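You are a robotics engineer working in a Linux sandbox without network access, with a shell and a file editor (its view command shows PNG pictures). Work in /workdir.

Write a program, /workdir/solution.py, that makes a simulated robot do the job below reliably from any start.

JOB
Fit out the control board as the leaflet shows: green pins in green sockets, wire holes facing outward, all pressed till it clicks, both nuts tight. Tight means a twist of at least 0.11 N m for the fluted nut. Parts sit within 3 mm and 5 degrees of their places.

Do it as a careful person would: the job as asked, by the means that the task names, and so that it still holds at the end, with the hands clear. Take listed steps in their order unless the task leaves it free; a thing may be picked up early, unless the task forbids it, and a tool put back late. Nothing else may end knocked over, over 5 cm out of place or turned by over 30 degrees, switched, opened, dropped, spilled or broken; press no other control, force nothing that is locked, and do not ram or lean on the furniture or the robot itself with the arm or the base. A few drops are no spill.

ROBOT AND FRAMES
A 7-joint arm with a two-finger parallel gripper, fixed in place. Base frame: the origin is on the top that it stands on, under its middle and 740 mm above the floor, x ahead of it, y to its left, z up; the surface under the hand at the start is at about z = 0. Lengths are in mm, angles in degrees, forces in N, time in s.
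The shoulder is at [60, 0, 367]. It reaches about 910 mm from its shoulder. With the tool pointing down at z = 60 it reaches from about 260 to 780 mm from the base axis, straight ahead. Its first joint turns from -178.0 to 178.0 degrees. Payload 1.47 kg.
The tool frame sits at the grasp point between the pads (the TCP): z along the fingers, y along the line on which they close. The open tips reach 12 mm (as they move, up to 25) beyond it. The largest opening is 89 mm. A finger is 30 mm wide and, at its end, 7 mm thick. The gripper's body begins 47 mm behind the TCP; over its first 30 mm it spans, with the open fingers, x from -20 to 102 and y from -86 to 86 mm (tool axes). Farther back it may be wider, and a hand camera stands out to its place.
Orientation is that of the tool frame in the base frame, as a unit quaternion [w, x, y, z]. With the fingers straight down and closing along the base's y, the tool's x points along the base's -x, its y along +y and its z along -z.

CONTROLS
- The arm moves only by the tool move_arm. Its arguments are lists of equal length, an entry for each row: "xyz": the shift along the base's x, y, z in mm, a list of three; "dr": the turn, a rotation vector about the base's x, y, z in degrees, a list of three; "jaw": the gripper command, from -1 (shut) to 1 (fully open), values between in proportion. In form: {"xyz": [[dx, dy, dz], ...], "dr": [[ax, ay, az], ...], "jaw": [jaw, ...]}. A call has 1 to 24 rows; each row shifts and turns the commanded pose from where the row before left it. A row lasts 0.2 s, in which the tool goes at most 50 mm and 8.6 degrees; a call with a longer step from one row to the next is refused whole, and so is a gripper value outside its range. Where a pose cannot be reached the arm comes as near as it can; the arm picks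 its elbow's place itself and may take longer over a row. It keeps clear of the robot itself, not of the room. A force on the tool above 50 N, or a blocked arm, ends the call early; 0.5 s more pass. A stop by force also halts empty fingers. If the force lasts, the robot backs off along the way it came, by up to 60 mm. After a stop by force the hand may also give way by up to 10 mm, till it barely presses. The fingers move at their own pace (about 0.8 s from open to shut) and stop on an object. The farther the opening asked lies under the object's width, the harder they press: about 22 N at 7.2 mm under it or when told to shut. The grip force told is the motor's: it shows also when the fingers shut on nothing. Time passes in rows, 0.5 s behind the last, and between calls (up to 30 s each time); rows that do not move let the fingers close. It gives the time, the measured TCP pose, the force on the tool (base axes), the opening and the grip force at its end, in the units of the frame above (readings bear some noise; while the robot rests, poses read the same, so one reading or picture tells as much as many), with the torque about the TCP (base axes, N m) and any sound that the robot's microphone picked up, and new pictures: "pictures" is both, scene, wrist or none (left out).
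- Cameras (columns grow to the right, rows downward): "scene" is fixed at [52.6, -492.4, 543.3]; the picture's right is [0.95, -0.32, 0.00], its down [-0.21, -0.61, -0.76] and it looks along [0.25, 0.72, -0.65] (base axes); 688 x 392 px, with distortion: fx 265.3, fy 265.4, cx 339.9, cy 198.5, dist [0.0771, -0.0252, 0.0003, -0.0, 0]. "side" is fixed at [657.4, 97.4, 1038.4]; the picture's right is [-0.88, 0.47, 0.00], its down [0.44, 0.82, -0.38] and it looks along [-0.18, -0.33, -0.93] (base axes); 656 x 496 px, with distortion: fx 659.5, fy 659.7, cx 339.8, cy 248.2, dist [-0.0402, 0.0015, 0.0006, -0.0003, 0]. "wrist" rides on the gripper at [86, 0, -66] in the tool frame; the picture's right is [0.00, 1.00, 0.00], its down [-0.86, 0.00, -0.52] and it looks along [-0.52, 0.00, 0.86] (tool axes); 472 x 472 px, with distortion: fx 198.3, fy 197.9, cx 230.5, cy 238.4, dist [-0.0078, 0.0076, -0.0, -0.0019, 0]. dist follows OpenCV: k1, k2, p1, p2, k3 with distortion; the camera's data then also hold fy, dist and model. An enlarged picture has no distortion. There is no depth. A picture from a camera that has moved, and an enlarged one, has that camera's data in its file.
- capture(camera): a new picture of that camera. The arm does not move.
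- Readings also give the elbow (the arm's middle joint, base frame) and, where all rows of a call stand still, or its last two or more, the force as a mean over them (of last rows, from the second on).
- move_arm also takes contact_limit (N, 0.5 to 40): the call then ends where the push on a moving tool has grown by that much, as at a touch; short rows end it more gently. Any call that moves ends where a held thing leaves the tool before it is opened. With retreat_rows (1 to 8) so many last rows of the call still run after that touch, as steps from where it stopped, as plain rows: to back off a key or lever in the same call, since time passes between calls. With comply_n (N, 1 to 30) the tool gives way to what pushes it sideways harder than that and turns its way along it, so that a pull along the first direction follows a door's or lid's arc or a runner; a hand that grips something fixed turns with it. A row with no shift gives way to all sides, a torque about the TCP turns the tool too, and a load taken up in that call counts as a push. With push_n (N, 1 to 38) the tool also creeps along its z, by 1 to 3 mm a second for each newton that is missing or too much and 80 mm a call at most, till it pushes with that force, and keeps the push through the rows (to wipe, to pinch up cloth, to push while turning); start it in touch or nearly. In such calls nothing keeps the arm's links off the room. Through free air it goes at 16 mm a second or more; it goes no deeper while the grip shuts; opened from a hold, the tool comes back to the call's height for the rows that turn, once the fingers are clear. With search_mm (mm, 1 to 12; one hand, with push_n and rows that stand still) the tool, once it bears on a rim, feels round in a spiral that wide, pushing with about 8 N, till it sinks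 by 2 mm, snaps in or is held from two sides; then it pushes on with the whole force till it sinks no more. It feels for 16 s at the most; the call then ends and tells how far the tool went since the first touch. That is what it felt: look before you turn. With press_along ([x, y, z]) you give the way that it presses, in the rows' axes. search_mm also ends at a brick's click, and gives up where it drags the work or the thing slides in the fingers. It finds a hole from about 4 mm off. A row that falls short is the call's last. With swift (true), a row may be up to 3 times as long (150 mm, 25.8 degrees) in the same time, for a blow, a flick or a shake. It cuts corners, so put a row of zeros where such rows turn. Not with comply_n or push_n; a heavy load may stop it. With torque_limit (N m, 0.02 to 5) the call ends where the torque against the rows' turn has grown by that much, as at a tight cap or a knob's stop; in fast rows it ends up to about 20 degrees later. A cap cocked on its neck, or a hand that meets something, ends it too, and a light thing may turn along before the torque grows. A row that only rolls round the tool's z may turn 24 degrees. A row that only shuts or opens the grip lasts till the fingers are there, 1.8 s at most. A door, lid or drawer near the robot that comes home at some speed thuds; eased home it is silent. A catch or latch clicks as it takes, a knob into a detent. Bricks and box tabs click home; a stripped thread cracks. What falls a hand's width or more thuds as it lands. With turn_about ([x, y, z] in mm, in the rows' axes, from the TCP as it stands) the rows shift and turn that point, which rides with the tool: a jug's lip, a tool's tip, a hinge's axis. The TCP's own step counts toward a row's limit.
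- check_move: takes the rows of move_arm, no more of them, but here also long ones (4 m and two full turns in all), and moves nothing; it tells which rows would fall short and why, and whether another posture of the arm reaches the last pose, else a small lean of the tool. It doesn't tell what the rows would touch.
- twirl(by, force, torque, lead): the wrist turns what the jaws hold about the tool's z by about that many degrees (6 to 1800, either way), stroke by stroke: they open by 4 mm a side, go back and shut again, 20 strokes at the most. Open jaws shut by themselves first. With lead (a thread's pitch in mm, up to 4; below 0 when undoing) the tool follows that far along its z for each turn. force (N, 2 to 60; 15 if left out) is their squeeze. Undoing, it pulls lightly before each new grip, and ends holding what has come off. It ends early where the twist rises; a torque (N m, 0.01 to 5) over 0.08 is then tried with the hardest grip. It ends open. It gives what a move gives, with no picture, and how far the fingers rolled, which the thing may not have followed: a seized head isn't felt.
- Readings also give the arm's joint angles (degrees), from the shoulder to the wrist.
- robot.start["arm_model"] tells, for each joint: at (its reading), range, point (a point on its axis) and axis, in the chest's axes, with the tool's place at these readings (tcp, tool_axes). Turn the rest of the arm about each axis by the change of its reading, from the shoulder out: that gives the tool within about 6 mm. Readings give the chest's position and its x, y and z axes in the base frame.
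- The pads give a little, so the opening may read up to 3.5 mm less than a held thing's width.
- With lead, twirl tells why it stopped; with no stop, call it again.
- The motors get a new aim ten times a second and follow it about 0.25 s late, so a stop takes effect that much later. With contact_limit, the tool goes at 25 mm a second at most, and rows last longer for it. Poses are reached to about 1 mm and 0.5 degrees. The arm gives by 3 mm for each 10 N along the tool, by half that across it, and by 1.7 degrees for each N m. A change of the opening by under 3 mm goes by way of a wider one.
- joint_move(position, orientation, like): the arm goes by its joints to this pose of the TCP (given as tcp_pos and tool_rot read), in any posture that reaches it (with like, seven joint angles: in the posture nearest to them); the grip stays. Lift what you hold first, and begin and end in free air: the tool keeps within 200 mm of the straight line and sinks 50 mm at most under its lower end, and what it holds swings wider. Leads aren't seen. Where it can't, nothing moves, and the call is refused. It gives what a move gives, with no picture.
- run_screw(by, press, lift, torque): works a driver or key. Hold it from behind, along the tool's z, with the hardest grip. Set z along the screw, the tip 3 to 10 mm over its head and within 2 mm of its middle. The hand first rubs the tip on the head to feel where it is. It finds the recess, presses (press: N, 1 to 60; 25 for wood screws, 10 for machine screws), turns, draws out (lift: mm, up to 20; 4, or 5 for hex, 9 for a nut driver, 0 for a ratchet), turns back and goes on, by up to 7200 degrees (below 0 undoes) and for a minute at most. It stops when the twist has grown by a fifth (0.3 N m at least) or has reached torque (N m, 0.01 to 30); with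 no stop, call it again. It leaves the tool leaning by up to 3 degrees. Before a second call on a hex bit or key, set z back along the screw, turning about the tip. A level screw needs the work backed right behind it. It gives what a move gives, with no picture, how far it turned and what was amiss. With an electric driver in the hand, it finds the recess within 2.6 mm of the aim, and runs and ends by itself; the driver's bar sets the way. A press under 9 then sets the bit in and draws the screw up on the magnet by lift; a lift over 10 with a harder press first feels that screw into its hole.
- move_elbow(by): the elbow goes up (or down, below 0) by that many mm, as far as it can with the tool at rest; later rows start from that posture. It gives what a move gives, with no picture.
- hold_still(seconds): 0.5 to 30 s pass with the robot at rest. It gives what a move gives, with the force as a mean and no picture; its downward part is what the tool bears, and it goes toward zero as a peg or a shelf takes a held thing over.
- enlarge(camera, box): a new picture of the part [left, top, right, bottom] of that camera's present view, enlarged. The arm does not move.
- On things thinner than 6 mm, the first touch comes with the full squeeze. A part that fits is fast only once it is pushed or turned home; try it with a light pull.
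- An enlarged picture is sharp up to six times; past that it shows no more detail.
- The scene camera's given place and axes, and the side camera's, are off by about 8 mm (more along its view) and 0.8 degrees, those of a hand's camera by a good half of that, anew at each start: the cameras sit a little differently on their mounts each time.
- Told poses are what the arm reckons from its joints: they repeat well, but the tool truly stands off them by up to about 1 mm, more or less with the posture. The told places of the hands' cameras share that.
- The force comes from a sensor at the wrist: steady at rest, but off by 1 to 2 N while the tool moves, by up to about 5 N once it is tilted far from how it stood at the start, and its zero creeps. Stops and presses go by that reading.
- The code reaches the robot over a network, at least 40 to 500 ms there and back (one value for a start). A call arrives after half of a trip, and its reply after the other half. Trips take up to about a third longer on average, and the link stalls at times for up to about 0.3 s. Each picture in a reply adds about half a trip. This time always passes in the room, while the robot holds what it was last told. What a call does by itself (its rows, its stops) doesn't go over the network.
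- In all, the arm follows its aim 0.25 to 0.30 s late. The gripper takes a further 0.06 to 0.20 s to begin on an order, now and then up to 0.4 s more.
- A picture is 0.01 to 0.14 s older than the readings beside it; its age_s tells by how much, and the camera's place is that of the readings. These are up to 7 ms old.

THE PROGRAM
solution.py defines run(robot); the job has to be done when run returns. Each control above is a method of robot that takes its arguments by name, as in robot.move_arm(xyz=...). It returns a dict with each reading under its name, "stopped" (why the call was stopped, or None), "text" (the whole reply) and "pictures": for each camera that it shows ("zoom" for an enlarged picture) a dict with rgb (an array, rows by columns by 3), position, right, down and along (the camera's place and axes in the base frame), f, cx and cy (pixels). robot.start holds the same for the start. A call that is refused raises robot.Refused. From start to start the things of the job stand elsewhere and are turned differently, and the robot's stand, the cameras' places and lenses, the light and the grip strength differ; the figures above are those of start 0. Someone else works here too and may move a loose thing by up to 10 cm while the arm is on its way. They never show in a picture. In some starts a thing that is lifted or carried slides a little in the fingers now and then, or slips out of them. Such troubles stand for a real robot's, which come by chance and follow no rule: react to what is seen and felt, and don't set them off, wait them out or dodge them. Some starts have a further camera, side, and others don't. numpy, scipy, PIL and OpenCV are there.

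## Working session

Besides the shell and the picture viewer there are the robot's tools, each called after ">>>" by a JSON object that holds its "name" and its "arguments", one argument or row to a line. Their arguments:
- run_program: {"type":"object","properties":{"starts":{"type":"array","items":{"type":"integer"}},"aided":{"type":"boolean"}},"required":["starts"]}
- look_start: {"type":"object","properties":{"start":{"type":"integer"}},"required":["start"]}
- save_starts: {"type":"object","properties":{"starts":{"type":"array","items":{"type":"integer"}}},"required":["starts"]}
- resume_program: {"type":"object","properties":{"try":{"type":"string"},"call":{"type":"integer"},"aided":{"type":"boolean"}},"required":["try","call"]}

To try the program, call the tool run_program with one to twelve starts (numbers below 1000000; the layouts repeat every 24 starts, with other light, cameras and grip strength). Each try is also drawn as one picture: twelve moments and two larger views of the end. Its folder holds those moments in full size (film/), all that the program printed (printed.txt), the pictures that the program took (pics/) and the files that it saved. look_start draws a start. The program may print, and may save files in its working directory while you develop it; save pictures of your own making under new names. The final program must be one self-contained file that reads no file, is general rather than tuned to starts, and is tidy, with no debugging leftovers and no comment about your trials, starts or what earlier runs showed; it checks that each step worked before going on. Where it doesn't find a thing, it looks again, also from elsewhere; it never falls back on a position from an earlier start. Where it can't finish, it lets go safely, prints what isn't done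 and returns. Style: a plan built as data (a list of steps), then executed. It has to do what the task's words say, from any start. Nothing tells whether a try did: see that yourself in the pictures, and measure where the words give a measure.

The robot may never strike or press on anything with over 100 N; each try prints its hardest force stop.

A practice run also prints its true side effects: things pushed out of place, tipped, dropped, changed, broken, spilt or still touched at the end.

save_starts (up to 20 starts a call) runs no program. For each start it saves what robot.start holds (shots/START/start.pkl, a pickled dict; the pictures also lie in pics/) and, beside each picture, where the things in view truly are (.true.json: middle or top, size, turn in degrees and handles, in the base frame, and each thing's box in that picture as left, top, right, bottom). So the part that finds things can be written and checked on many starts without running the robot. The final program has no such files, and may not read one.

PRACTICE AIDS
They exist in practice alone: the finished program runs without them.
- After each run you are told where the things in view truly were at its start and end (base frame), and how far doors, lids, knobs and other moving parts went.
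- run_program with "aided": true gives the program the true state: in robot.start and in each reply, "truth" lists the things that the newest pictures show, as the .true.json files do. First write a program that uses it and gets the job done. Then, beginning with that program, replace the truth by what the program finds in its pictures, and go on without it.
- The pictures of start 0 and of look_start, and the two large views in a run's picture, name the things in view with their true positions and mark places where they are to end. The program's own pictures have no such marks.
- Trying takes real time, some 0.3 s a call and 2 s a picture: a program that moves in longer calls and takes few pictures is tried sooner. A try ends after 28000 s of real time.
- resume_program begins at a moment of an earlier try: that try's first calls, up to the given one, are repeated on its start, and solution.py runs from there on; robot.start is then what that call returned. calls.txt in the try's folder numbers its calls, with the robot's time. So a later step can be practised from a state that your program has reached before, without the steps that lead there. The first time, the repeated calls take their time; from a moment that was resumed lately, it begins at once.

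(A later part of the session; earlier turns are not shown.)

```bash
cd /workdir && cat src/k_fit.py
```

```text
# ---------------------------------------------------------------- fitting parts

TIGHT, THREAD_PITCH, STROKE, NUT_WIDTH = 0.15, 0.8, 160, 20.7
SEARCH_RADII = 1.5, 2, 3
TRIES = 20


class Step:
    """A part to be fitted.

    seat: its pose on the board. rise: how far above that it first meets its socket or stud.
    put: brings the held part there. fasten: makes it fast once it stands there, if it needs that.
    """

    def __init__(self, name, kind, seat, rise, put, fasten=None):
        self.name, self.kind, self.seat, self.rise, self.put, self.fasten = name, kind, seat, rise, put, fasten


class Fitter(Hand):
    """Carries out the steps of the plan, and tries again where one goes wrong."""

    def check_place(self, step, slack):
        self.check_board((self.room.board @ step.seat)[:3, 3] + step.rise * UP, max(55, step.kind.body.radius + 10), slack)

    def line_up(self, step, seat):
        """Brings the held part to just above its place; gives the height of the TCP when it is home."""
        hold, room = self.hold, self.room
        for gap, slack, tries in ((7, 5, 1), (3, 2, 6)):
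            self.check_room(room.board @ seat)
            self.check_place(step, slack)
            self.feel_way(hold.tool_for(room.board @ shift(z=step.rise + gap) @ seat), tries)
        return hold.tool_for(room.board @ seat)[2, 3]

    def height_left(self, seat, slack):
        """How far the held part still is above its seat; endlessly far if it has gone aside by more than the slack."""
        if not self.arm.clicked:
            self.arm.wait()
        if self.arm.clicked:
            return 0.0
        self.check_hold()
        offset = (inv(self.room.board @ seat) @ self.arm.pose @ self.hold.pose)[:3, 3]
        return max(offset[2], 0.0) if norm(offset[:2]) < slack else np.inf

    def lower_in(self, step, seat, force, bite=2, slack=3.5, must_click=False):
        """Lowers the held part into its socket or onto its stud, at least by the bite, and lets go.

        Where it lands on the rim it is pushed, then made to feel round, then lined up anew.
        """
        arm, rim = self.arm, step.rise - bite
        self.hover(self.hold.tool_for(self.room.board @ seat))
        for radius in SEARCH_RADII:
            home = self.line_up(step, seat)
            self.lower(home - 5, force)
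            if rim < self.height_left(seat, slack) < np.inf:
                arm.wait(6, push_n=force, press_along=[0, 0, -1])
                if rim < self.height_left(seat, slack) < np.inf:
                    arm.wait(4, push_n=force, press_along=[0, 0, -1], search_mm=radius)
                if not arm.clicked:
                    self.lower(home - 5, force / 2)
                if not arm.clicked:
                    self.check_place(step, 6)
            if must_click and not arm.clicked:
                self.lower(home - 7, force + 4)
            left = self.height_left(seat, slack)
            if arm.clicked or left < rim and (not must_click or radius == SEARCH_RADII[-1]):
                return self.let_go(self.room.board @ shift(z=left) @ seat)
            if arm.move(shift(z=home + step.rise + 12 - arm.pose[2, 3]) @ arm.pose, pace=2, contact_limit=8):
                break
        raise Trouble("the part found no way in")

    def click_on(self, step, seat):
        self.lower_in(step, seat, 9, must_click=True)

    def push_on(self, step, seat):
        self.lower_in(step, seat, 14, must_click=True)

    def plug_in(self, step, seat):
        self.lower_in(step, seat, 9)

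    def slip_on(self, step, seat):
        self.lower_in(step, seat, 5, bite=10, slack=7)

    def press_home(self, step, thing):
        """Presses on the part's top with the fingertips, unless it has clicked already."""
        arm, body = self.arm, step.kind.body
        if arm.clicked:
            return
        opening = max(0.0, 2 * body.high[:2].min() - 16)
        thing.pose = self.room.board @ step.seat
        tops = [shift(z=body.high[2] + tip_reach(opening)) @ turn(z=yaw) @ TOOL_DOWN for yaw in (0, 180, 25, -25, 155, -155)]
        top = next((top for top in tops if self.has_room(shift(z=3) @ thing.pose @ top, opening, opening)), None)
        if top is None:
            raise Trouble("there is no room to press the part")
        arm.grip(opening)
        self.hover(thing.pose @ top)
        self.check_board(thing.pose[:3, 3], 55, 3)
        tool = self.room.board @ step.seat @ top
        self.feel_way(shift(z=step.rise + 3) @ tool, tries=3)
        self.lower(tool[2, 3] - 7, 14)
        if not arm.clicked:
            self.lower(tool[2, 3] - 10, 20)
        self.draw_back()
        if not (thing.has_clicked or "snap" in arm.sounds):
            raise Trouble("the part did not click home")

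    def has_turning_room(self, tool):
        sweep = [turned_about(tool[:3, 3], z=-yaw) @ tool for yaw in range(-10, STROKE + 20, 20)]
        return self.room.posture(*sweep) is not None and all(self.has_room(pose, NUT_WIDTH + 10, NUT_WIDTH + 12) for pose in sweep)

    def turned_for_strokes(self, step, tool):
        """The nut's seat, turned so that the tool (a pose in the nut's frame) has room for whole strokes from there."""
        seats = [step.seat @ turn(z=yaw) for yaw in range(0, 360, 15)]
        seats.sort(key=lambda seat: norm(six_of(inv(self.arm.pose) @ self.room.board @ seat @ tool)[3:]))
        seat = next((seat for seat in seats if self.has_turning_room(self.room.board @ shift(z=2) @ seat @ tool)), None)
        if seat is None:
            raise Trouble("there is no room to turn the nut")
        return seat

    def start_thread(self, step, _):
        """Sets the held nut on its stud and gives it a first turn under a light push."""
        arm, hold = self.arm, self.hold
        seat = self.turned_for_strokes(step, inv(hold.pose))
        self.hover(hold.tool_for(self.room.board @ seat))
        self.lower(self.line_up(step, seat), 3)
        if not self.is_holding():
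            raise Trouble("the nut has slipped out of the fingers")
        place = self.room.board @ shift(z=step.rise - 1) @ seat
        arm.rows(np.zeros((20, 3)), [[0, 0, -STROKE / 20]] * 20, push_n=4, turn_about=((place - arm.pose)[:3, 3] * [1, 1, 0]).tolist())
        self.let_go(place @ turn(z=-STROKE))

    def tighten(self, step, thing):
        """Runs the nut down its stud till the twist has risen to what is asked."""
        grip = shift(z=4.5 + tip_reach(NUT_WIDTH)) @ TOOL_DOWN
        for _ in range(4):
            seat = self.turned_for_strokes(step, grip)
            self.arm.grip(NUT_WIDTH + 10)
            self.hover(self.room.board @ seat @ grip)
            self.height_seen(step, thing)
            self.feel_way(shift(z=15) @ self.room.board @ seat @ grip)
            self.feel_way(self.room.board @ seat @ grip, tries=3)
            tight = self.arm.twirl(1300, TIGHT, THREAD_PITCH)
            self.draw_back()
            if tight:
                return
        raise Trouble("the nut did not get tight")

    def height_seen(self, step, thing):
        """How far above its seat the part is seen to stand."""
        room, body = self.room, step.kind.body
        self.check_board((room.board @ step.seat)[:3, 3], max(55, body.radius + 10), 5)
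        seat = room.board @ step.seat
        view, others = self.look_at(body, seat), self.scene(thing)
        guesses = product((0, 4), (0, 12, 24)) if step.kind is NUT else [(0, 0)]
        best = max((sight(body, seat @ shift(z=height) @ turn(z=yaw), view, [0.5, 0.5, 2, 1, 1, 3], others) for height, yaw in guesses),
                   key=Sighting.merit)
        if best.merit() < (0.35 if thing.has_clicked else 0.65):
            raise Trouble("the part is not seen in its place")
        return best.pose[2, 3] - seat[2, 3]

    def standing_in(self, step):
        """The loose part that is seen to stand in the step's place, unless it has been tried enough to make it fast."""
        room, body = self.room, step.kind.body
        for thing in [thing for thing in room.loose if thing.kind is step.kind and thing.tries < 2]:
            if norm((thing.middle() - (room.board @ step.seat)[:3, 3])[:2]) < 8 and self.scout.look_down_on(thing.middle(), 60, 220):
                self.check_board(thing.middle(), 70, 5)
                self.look_again(thing, 4)
                offsets = [six_of(inv(room.board @ step.seat @ alike) @ thing.pose) for alike in step.kind.symmetries]
                if any(norm(offset[:2]) < 1.6 and norm(offset[3:5]) < 8 and abs(offset[5]) < 20 for offset in offsets):
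                    return thing
        return None

    def choose(self, step):
        """The part to take for a step, and how; one that lies on the board comes first."""
        room = self.room
        if all(thing.kind is not step.kind for thing in room.loose):
            if not any(self.scout.seek(step.kind, room.board[:3, 3], aside) for aside in (12, -12)):
                raise Defeat(f"no {step.kind.name} was found")
        things = [thing for thing in room.loose if thing.kind is step.kind]
        things = list(filter(room.is_on_board, things)) or things
        things.sort(key=lambda thing: abs(norm(thing.middle() - self.arm.kinematics.foot) - 500))
        for shunned, share, thing in product([self.shunned, ()] if self.shunned else [()], (1, 0.6), things):
            carry = None if thing.askew else Planner(room, thing, step.seat, share * step.kind.firm, shunned).first_carry()
            if carry:
                return thing, carry
        for thing in things:
            carry = Planner(room, thing, step.seat, 0, self.shunned).rough_carry()
            if carry:
                return thing, carry
        self.drag_clear(things[0])
        for thing in things:
            self.lose(thing)
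        raise Trouble(f"the {step.kind.name} could not be gripped where it lay")

    def fetch(self, step):
        """Takes a part to the step's place, with a new grip on the way where that is needed."""
        for _ in range(8):
            thing, carry = self.choose(step)
            if not self.pick_up(thing, carry):
                continue
            if self.heed_pops():
                raise Trouble("a fitted part has come loose")
            if carry.goal is None:
                self.lay_aside()
                self.seek_lost()
            elif carry.goal.onward:
                self.set_down(carry.goal.pose, carry.goal.rest)
            else:
                self.arm.sounds.clear()
                step.put(self, step, inv(self.room.board) @ carry.goal.pose)
                return thing
        raise Trouble("the part could not be brought into a fit grip")

    def heed_pops(self):
        """Where something was heard to come loose, the clicked parts next to the fingers count as loose again."""
        room, before = self.room, len(self.room.fitted)
        while self.arm.pops:
            fingers = KDTree(self.arm.pops.pop())
            for step in [step for step in room.fitted if step.fasten is Fitter.press_home]:
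                if fingers.query(apply(room.board @ step.seat, step.kind.body.outline))[0].min() < 5:
                    room.fitted.remove(step)
                    room.loose.append(Thing(step.kind, room.board @ step.seat, has_clicked=True))
        return len(room.fitted) < before

    def attempt(self, step):
        self.arm.sounds.clear()
        thing = self.standing_in(step) or self.fetch(step)
        thing.tries += 1
        if step.fasten:
            step.fasten(self, step, thing)
        thing.has_clicked |= "snap" in self.arm.sounds
        if self.height_seen(step, thing) > 2.5:
            raise Trouble("the part stands too high")
        self.room.loose.remove(thing)
        self.room.fitted.append(step)
        self.shunned.clear()

    def seek_lost(self):
        while self.lost:
            thing = self.lost.pop()
            self.scout.seek(thing.kind, thing.middle() * [1, 1, 0])

    def recover(self):
        self.free_hand()
        self.scout.follow_board()
        self.seek_lost()

    def still_to_do(self, plan):
        self.heed_pops()
        return [step for step in plan if step not in self.room.fitted]

    def work_through(self, plan):
        failures, upset = Counter(), False
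        while self.still_to_do(plan):
            step = self.still_to_do(plan)[0]
            try:
                if upset:
                    self.recover()
                self.attempt(step)
                upset = False
            except Trouble as trouble:
                print(f"{step.name}: {trouble}")
                self.shunned.append(self.aim)
                failures[step], upset = failures[step] + 1, True
                if failures[step] == TRIES:
                    raise Defeat(f"{step.name} failed {TRIES} times") from trouble

    def withdraw(self):
        """Leaves the hand empty and clear of the board."""
        for _ in range(3):
            try:
                self.free_hand()
                return self.scout.travel(self.scout.station(self.scout.bearing, DOWNWARD))
            except Trouble as trouble:
                print(f"withdrawing: {trouble}")
                self.shunned.append(self.aim)
        if self.is_holding():
            self.lower(15, 2.5)
            self.let_go(self.arm.pose @ self.hold.pose)
```

```bash
cd /workdir && cat src/j_hand.py src/l_plan.py
```

```text
# ---------------------------------------------------------------- picking up and setting down

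SQUEEZE, DRAG = 8.0, 30.0
AT_REST, PROPPED, ASKEW = [3, 3, 0.02, 0.05, 0.05, 4], [3, 3, 0.5, 4, 4, 4], [3, 3, 3, 8, 8, 4]


class Hold:
    """A part in the fingers: its pose in the tool frame, as first taken and as it is now; and the tries to put it back."""

    def __init__(self, thing, width, pose, marks):
        self.thing, self.body, self.width, self.marks = thing, thing.kind.body, width, marks
        self.taken, self.pose, self.tries = pose, pose, 0

    def span(self):
        """The opening that clears the whole part."""
        return 2 * np.abs(apply(self.pose, self.body.points)[:, 1]).max()

    def tool_for(self, pose):
        return pose @ inv(self.pose)


def farthest_shift(body, before, after):
    return norm(apply(before, body.points) - apply(after, body.points), axis=1).max()


class Hand:
    """Takes parts from the bench and moves them about, by sight and touch.

    aim: the pose that the hand last made for. shunned: the latest aims that ended in trouble.
    """

    def __init__(self, robot):
        self.arm = Arm(robot)
        self.eye, self.room = Eye(robot, self.arm), Room(self.arm.kinematics)
        self.scout, self.hold, self.lost = Scout(self.arm, self.eye, self.room), None, []
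        self.aim, self.shunned = self.arm.pose, deque(maxlen=2)

    def scene(self, without=None):
        return [(fingers_body(self.arm.opening), self.arm.pose)] + self.room.scene(without)

    def look_at(self, body, pose, margin=5):
        return self.eye.look(apply(pose, body.middle), 1.15 * body.radius + margin)

    def has_room(self, tool, width, opening, without=None):
        """Whether the hand can get to a pose along its own axis without touching anything."""
        points = self.room.obstacles(without) - [0, 0, 0, 0.8]
        return (room_ahead(tool, hand_boxes(width, opening), points, 0, np.zeros(1), DRAW_BACK)[0] > -1
                and self.room.posture(tool, hover_over(tool)) is not None)

    def hover(self, tool):
        self.aim, joints = tool, self.room.posture(tool, hover_over(tool))
        if joints is None:
            raise Trouble("the place is out of reach")
        self.scout.travel(hover_over(tool), joints, self.hold and apply(self.hold.pose, self.hold.body.points))

    def feel_way(self, goal, tries=1):
        """Goes to a goal close by and stops at any touch; further tries work against the play of the joints."""
        for tried in range(tries):
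            if self.arm.move(goal, pace=5, contact_limit=4):
                raise Trouble(f"the hand was stopped: {self.arm.reading['stopped']}")
            askew = np.radians(six_of(goal @ inv(self.arm.pose))[5]) * (self.hold.body.radius if self.hold else 0)
            if norm([*(goal - self.arm.pose)[:2, 3], askew]) < 0.4 + 0.08 * tried:
                break

    def lower(self, height, force):
        """Goes down gently to a height of the TCP; True if it met that force on the way."""
        return self.arm.move(shift(z=height - self.arm.pose[2, 3]) @ self.arm.pose, pace=0.8, contact_limit=force) is not None

    def draw_back(self):
        away = hover_over(self.arm.pose)
        if not self.arm.move(self.arm.pose @ shift(z=-25), pace=5, contact_limit=8):
            self.arm.move(away)

    def check_board(self, point, radius, slack):
        room, hold = self.room, self.hold
        view = self.eye.look(point, radius)
        others = self.scene()[:1] + room.scene()[1:] + ([(hold.body, self.arm.pose @ hold.pose)] if hold else [])
        sighting = sight_board(room.board, view, [2, 2, 0.04, 0.1, 0.1, 0.7], others, slack)
        if sighting.merit() < 0.47 or sighting.agreement < 0:
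            raise Trouble("the board is not where it was seen")
        room.move_board(sighting.pose)

    def look_again(self, thing, slack):
        """Brings the pose of a loose part up to date; with much slack it may also have tilted, turned or toppled."""
        kind, body = thing.kind, thing.kind.body
        view, others = self.look_at(body, thing.pose, 2 * slack), self.scene(thing)
        best = sight(body, thing.pose, view, PROPPED if thing.askew else AT_REST, others, slack)
        if slack > 3:
            level = shift(z=apply(thing.pose, body.points)[:, 2].min() - BENCH_TOP) if self.room.is_on_board(thing) else np.eye(4)
            rests = [level @ rest for rest in (kind.rests[:1] if best.quality > 0.6 else kind.rests)]
            rival = search(body, rests, view, thing.middle(), 2 * slack, others)
            best = rival if rival.merit() > best.merit() + 0.08 else best
            rival = sight(body, best.pose, view, ASKEW, others)
            propped = angle_between(rival.pose[2, :3], best.pose[2, :3]) > 2.5 or rival.pose[2, 3] > best.pose[2, 3] + 2
            if propped and rival.merit() > best.merit() + 0.12:
                best, thing.askew = rival, True
        if best.quality < 0.6 and not best.is_convincing():
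            self.lose(thing)
            raise Trouble(f"the {kind.name} is not where it was expected")
        thing.pose = best.pose

    def pick_up(self, thing, carry):
        """Takes a part with the planned grip; False if it lies otherwise than the plan assumed."""
        arm, body, planned = self.arm, thing.kind.body, thing.pose
        self.hover(planned @ carry.tool)
        arm.grip(carry.opening)
        if self.room.is_on_board(thing):
            self.check_board(thing.middle(), 70, 5)
        self.look_again(thing, 4)
        if farthest_shift(body, planned, thing.pose) > 3 + 0.05 * body.radius:
            return False
        self.feel_way(thing.pose @ carry.tool @ shift(z=-28))
        self.look_again(thing, 2)
        self.close_on(thing, carry)
        lifted = hover_over(arm.pose)
        if arm.move(shift(z=LIFT) @ arm.pose, pace=5, contact_limit=8) or arm.move(lifted, pace=15) or not self.is_holding():
            raise Trouble(f"the {thing.kind.name} did not come up with the hand")
        return True

    def close_on(self, thing, carry):
        arm, body = self.arm, thing.kind.body
        goal, bottom = thing.pose @ carry.tool, apply(thing.pose, body.points)[:, 2].min()
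        for perch in self.room.perches(thing.kind):
            if norm(perch[:3, 3] - thing.middle()) < 8:
                goal = goal @ shift(y=np.clip(apply(inv(goal), perch[:3, 3])[1], -2, 2))
        line_of_sight = self.eye.camera(arm.pose)[:3, 3] - thing.middle()
        self.feel_way(shift(z=3) @ goal, tries=3)
        on_bench = bottom < 2 and fingertip_height(goal, carry.width) < bottom + 1.5
        if self.lower(goal[2, 3] - (2.5 if on_bench else 0), 2.5):
            if arm.pose[2, 3] > goal[2, 3] + 2.5:
                raise Trouble("the fingers were stopped short of the part")
            if on_bench:
                higher = fingertip_height(arm.pose, arm.opening) - bottom
                felt = shift(*line_of_sight * higher / line_of_sight[2])
                thing.pose, goal = felt @ thing.pose, felt @ goal
            arm.move(shift(z=0.2 + tip_reach(carry.width) - tip_reach(arm.opening)) @ arm.pose)
        arm.grip(carry.width - SQUEEZE)
        if not -3.5 < arm.opening - carry.width < 2:
            arm.grip(carry.opening)
            raise Trouble(f"the fingers did not close on the {thing.kind.name} as planned")
        view, others = self.look_at(body, thing.pose), self.scene(thing)
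        centred = carry.tool @ motion(six_of(inv(goal) @ arm.pose) * [1, 0, 1, 0, 1, 0])
        standing = sight(body, arm.pose @ inv(centred), view, [1.5, 1.5, 0.03, 0.1, 0.1, 0.3], others, 1.5)
        marks = edge_marks(body, standing.pose, view, others[0], self.room.board_scene())
        self.room.loose.remove(thing)
        self.hold = Hold(thing, arm.opening, inv(arm.pose) @ standing.pose, marks)

    def drags(self, thing):
        """Poses of the shut hand with a fingertip's edge on the part, each with a shift toward more room; the best first."""
        body, points, foot = thing.kind.body, self.room.obstacles(thing), self.arm.kinematics.foot
        outline = apply(thing.pose, body.outline)
        top = np.r_[apply(thing.pose, body.weight)[:2], outline[:, 2].max()]
        walls = KDTree(points[points[:, 2] > min(outline[:, 2].min() + 2, PCB_TOP), :2])

        def merit(way):
            space = [min(walls.query((outline + part * way)[:, :2])[0].min(), 15) for part in (0.15, 0.3, 0.6, 1)]
            return sum(space) - 0.1 * abs(norm(top + way - foot) - 500)

        for way, lean, yaw in product(sorted(ring(0, DRAG), key=merit)[:-6:-1], (30, -30, 50), (180, 140, 220, 100, 260, 50, 310, 0)):
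            tool = shift(*top) @ turn(z=heading(top - foot) + yaw) @ turn(y=lean) @ TOOL_DOWN @ shift(15 * np.sign(lean), 0, -tip_reach(0))
            if not is_like(tool, self.shunned) and all(self.has_room(shift(*part * way) @ tool, 0, 0, thing) for part in (0, 0.5, 1)):
                yield tool, way

    def drag_clear(self, thing):
        """Drags a part that can't be gripped where it lies; it is to be looked for again afterwards."""
        arm, planned = self.arm, thing.middle()
        for tool, way in islice(self.drags(thing), 1):
            self.hover(tool)
            arm.grip(FULL_OPENING / 2)
            self.look_again(thing, 4)
            if norm(thing.middle() - planned) < 4:
                tool = shift(*thing.middle() - planned) @ tool
                arm.grip(0)
                self.feel_way(shift(z=6) @ tool, tries=2)
                if self.lower(tool[2, 3] - 6, 2):
                    arm.rows([way / 15] * 15, np.zeros((15, 3)), push_n=3, press_along=[0, 0, -1], contact_limit=5)
                self.draw_back()

    def is_holding(self):
        return self.hold is not None and self.arm.opening > self.hold.width - 0.75 * SQUEEZE

    def check_hold(self):
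        """Looks how the part sits in the fingers; True if it has slid, and then the hold is brought up to date."""
        arm, hold = self.arm, self.hold
        if not self.is_holding():
            raise Trouble(f"the {hold.thing.kind.name} has slipped out of the fingers")
        view = self.look_at(hold.body, arm.pose @ hold.taken)
        points = apply(arm.pose, hold.marks.points)
        shown = cast(self.room.board_scene(), view, view.project(points))[0] > view.depth(points) + 3
        if shown.sum() > 20:
            slide, gain = slide_of(Marks(hold.marks.points[shown], hold.marks.normals[shown]), view, arm.pose)
            hold.pose = slide @ hold.taken if gain > 0.1 else hold.taken
        return farthest_shift(hold.body, hold.taken, hold.pose) > 1

    def give_up_hold(self, pose):
        thing, self.hold = self.hold.thing, None
        thing.pose, thing.askew, thing.tries, thing.has_clicked = pose, False, 0, False
        self.room.loose.append(thing)

    def let_go(self, pose, opening=0.0):
        self.arm.grip(max(opening, self.hold.width + FINGER_PLAY))
        self.give_up_hold(pose)
        self.draw_back()

    def check_room(self, pose):
        """Makes sure that the part is still held so that it can be brought to a pose."""
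        hold = self.hold
        if self.check_hold() and not self.has_room(shift(z=1) @ hold.tool_for(pose), hold.width, hold.width + FINGER_PLAY):
            raise Trouble("the part has slid too far in the fingers")

    def set_down(self, pose, rest):
        """Lets the held part go in a pose, from which it is to come to rest in another or the same."""
        hold, fall = self.hold, inv(pose) @ rest
        self.hover(hold.tool_for(pose))
        if self.room.is_over_board(pose[:3, 3], 3):
            board = self.room.board
            self.check_board(pose[:3, 3], 70, 5)
            pose = self.room.board @ inv(board) @ pose
        self.check_room(pose)
        goal = hold.tool_for(pose)
        self.feel_way(shift(z=LIFT) @ goal)
        self.feel_way(shift(z=6) @ goal, tries=3)
        self.lower(goal[2, 3] - 4, 2.5)
        if self.arm.pose[2, 3] > goal[2, 3] + 4:
            raise Trouble("the hand was stopped before the part was down")
        self.let_go(pose @ fall, hold.span() + 4)
        self.look_again(hold.thing, 4)

    def spare_stands(self):
        """Poses in which the held part can be set down: where it lay, on a terminal block or at a spare spot."""
        room, hold, kind = self.room, self.hold, self.hold.thing.kind
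        poses = [] if room.is_on_board(hold.thing) else [hold.thing.pose]
        poses += [perch @ turn(z=yaw) @ kind.rests[0] @ alike for perch, alike, yaw in product(room.perches(kind), kind.symmetries, (0, 180))]
        poses += [shift(*spot) @ turn(z=yaw) @ rest @ alike
                  for rest, spot, alike, yaw in product(kind.rests, room.spare_spots(), kind.symmetries, range(0, 360, 45))]
        for pose in poses:
            tool = hold.tool_for(pose)
            if tool[2, 2] < -0.3 and abs(tool[2, 1]) < 0.3 and fingertip_height(tool, hold.width) > -1.5:
                if not is_like(tool, self.shunned) and self.has_room(shift(z=3) @ tool, hold.width, hold.width + FINGER_PLAY):
                    yield pose

    def lay_aside(self):
        """Lowers the hand onto the bench at a spare spot and opens it, however the part sits in the fingers."""
        for spot, yaw in product(self.room.spare_spots(), (180, 135, 225, 90, 270)):
            tool = shift(*spot + 60 * UP) @ turn(z=heading(spot - self.arm.kinematics.foot) + yaw) @ TOOL_DOWN
            if self.has_room(tool, self.hold.width, FULL_OPENING):
                self.hover(tool)
                self.feel_way(tool)
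                self.lower(15, 2.5)
                thing = self.hold.thing
                self.let_go(self.arm.pose @ self.hold.pose, FULL_OPENING / 2)
                return self.lose(thing)
        raise Trouble("there is no room to lay the part aside")

    def lose(self, thing):
        self.room.loose.remove(thing)
        self.lost.append(thing)

    def free_hand(self):
        """Gets the hand clear and empty."""
        arm, hold = self.arm, self.hold
        if self.is_holding():
            if arm.move(shift(z=max(0.0, 135 - arm.pose[2, 3])) @ arm.pose, pace=5, contact_limit=8) and self.is_holding():
                return self.let_go(arm.pose @ hold.pose)
        if self.is_holding():
            hold.tries += 1
            pose = next(self.spare_stands(), None) if hold.tries <= 2 else None
            return self.lay_aside() if pose is None else self.set_down(pose, pose)
        if hold:
            self.give_up_hold(arm.pose @ hold.pose)
            self.lose(hold.thing)
        if arm.pose[2, 3] < 120:
            self.draw_back()


# ---------------------------------------------------------------- the plan

def module(name, kind, socket, put=Fitter.click_on):
    return Step(name, kind, shift(*socket) @ shift(z=-6.1), 6.1, put, Fitter.press_home)


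def plug(name, kind, socket, depth):
    return Step(name, kind, shift(*socket, POCKET_TOP - depth), depth, Fitter.plug_in, Fitter.press_home)


def on_studs(name, kind, place, height, put=Fitter.slip_on, fasten=None):
    return Step(name, kind, shift(*place, height), STUD_TOP - height, put, fasten)


BRACKET_MIDDLE, SPACER_TOP = np.mean(STUDS, axis=0), PCB_TOP + 31.8
BRACKET_TOP = SPACER_TOP + 8
PLAN = [
    module("driver in X", AXIS_DRIVER, DRIVER_SOCKETS[0]),
    module("driver in Y", AXIS_DRIVER, DRIVER_SOCKETS[1]),
    module("driver in Z", AXIS_DRIVER, DRIVER_SOCKETS[2]),
    module("driver in E0", EXTRUDER_DRIVER, DRIVER_SOCKETS[3]),
    module("driver in E1", EXTRUDER_DRIVER, DRIVER_SOCKETS[4]),
    plug("terminal block in IN", GREEN_TERMINAL, TERMINAL_SOCKETS[0], 8),
    plug("terminal block in BED", GREEN_TERMINAL, TERMINAL_SOCKETS[1], 8),
    plug("terminal block in HOT", ORANGE_TERMINAL, TERMINAL_SOCKETS[2], 8),
    plug("fuse in 15A", BLUE_FUSE, FUSE_SOCKETS[0], 6.7),
    plug("fuse in 10A", RED_FUSE, FUSE_SOCKETS[1], 6.7),
    module("radio module", RADIO, RADIO_SOCKET, Fitter.push_on),
    on_studs("first spacer", SPACER, STUDS[0], PCB_TOP),
    on_studs("second spacer", SPACER, STUDS[1], PCB_TOP),
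    on_studs("fan bracket", BRACKET, BRACKET_MIDDLE, SPACER_TOP),
    on_studs("first nut", NUT, STUDS[0], BRACKET_TOP, Fitter.start_thread, Fitter.tighten),
    on_studs("second nut", NUT, STUDS[1], BRACKET_TOP, Fitter.start_thread, Fitter.tighten),
    Step("fan", FAN, shift(*BRACKET_MIDDLE, BRACKET_TOP), 5, Fitter.click_on, Fitter.press_home),
]


def run(robot):
    fitter = Fitter(robot)
    try:
        fitter.scout.survey([step.kind for step in PLAN])
        fitter.work_through(PLAN)
    except (Trouble, Defeat) as trouble:
        print(f"Stopped: {trouble}.")
    fitter.withdraw()
    undone = [step.name for step in fitter.still_to_do(PLAN)]
    print("Not done: " + ", ".join(undone) if undone else "The board is fitted out.")
```

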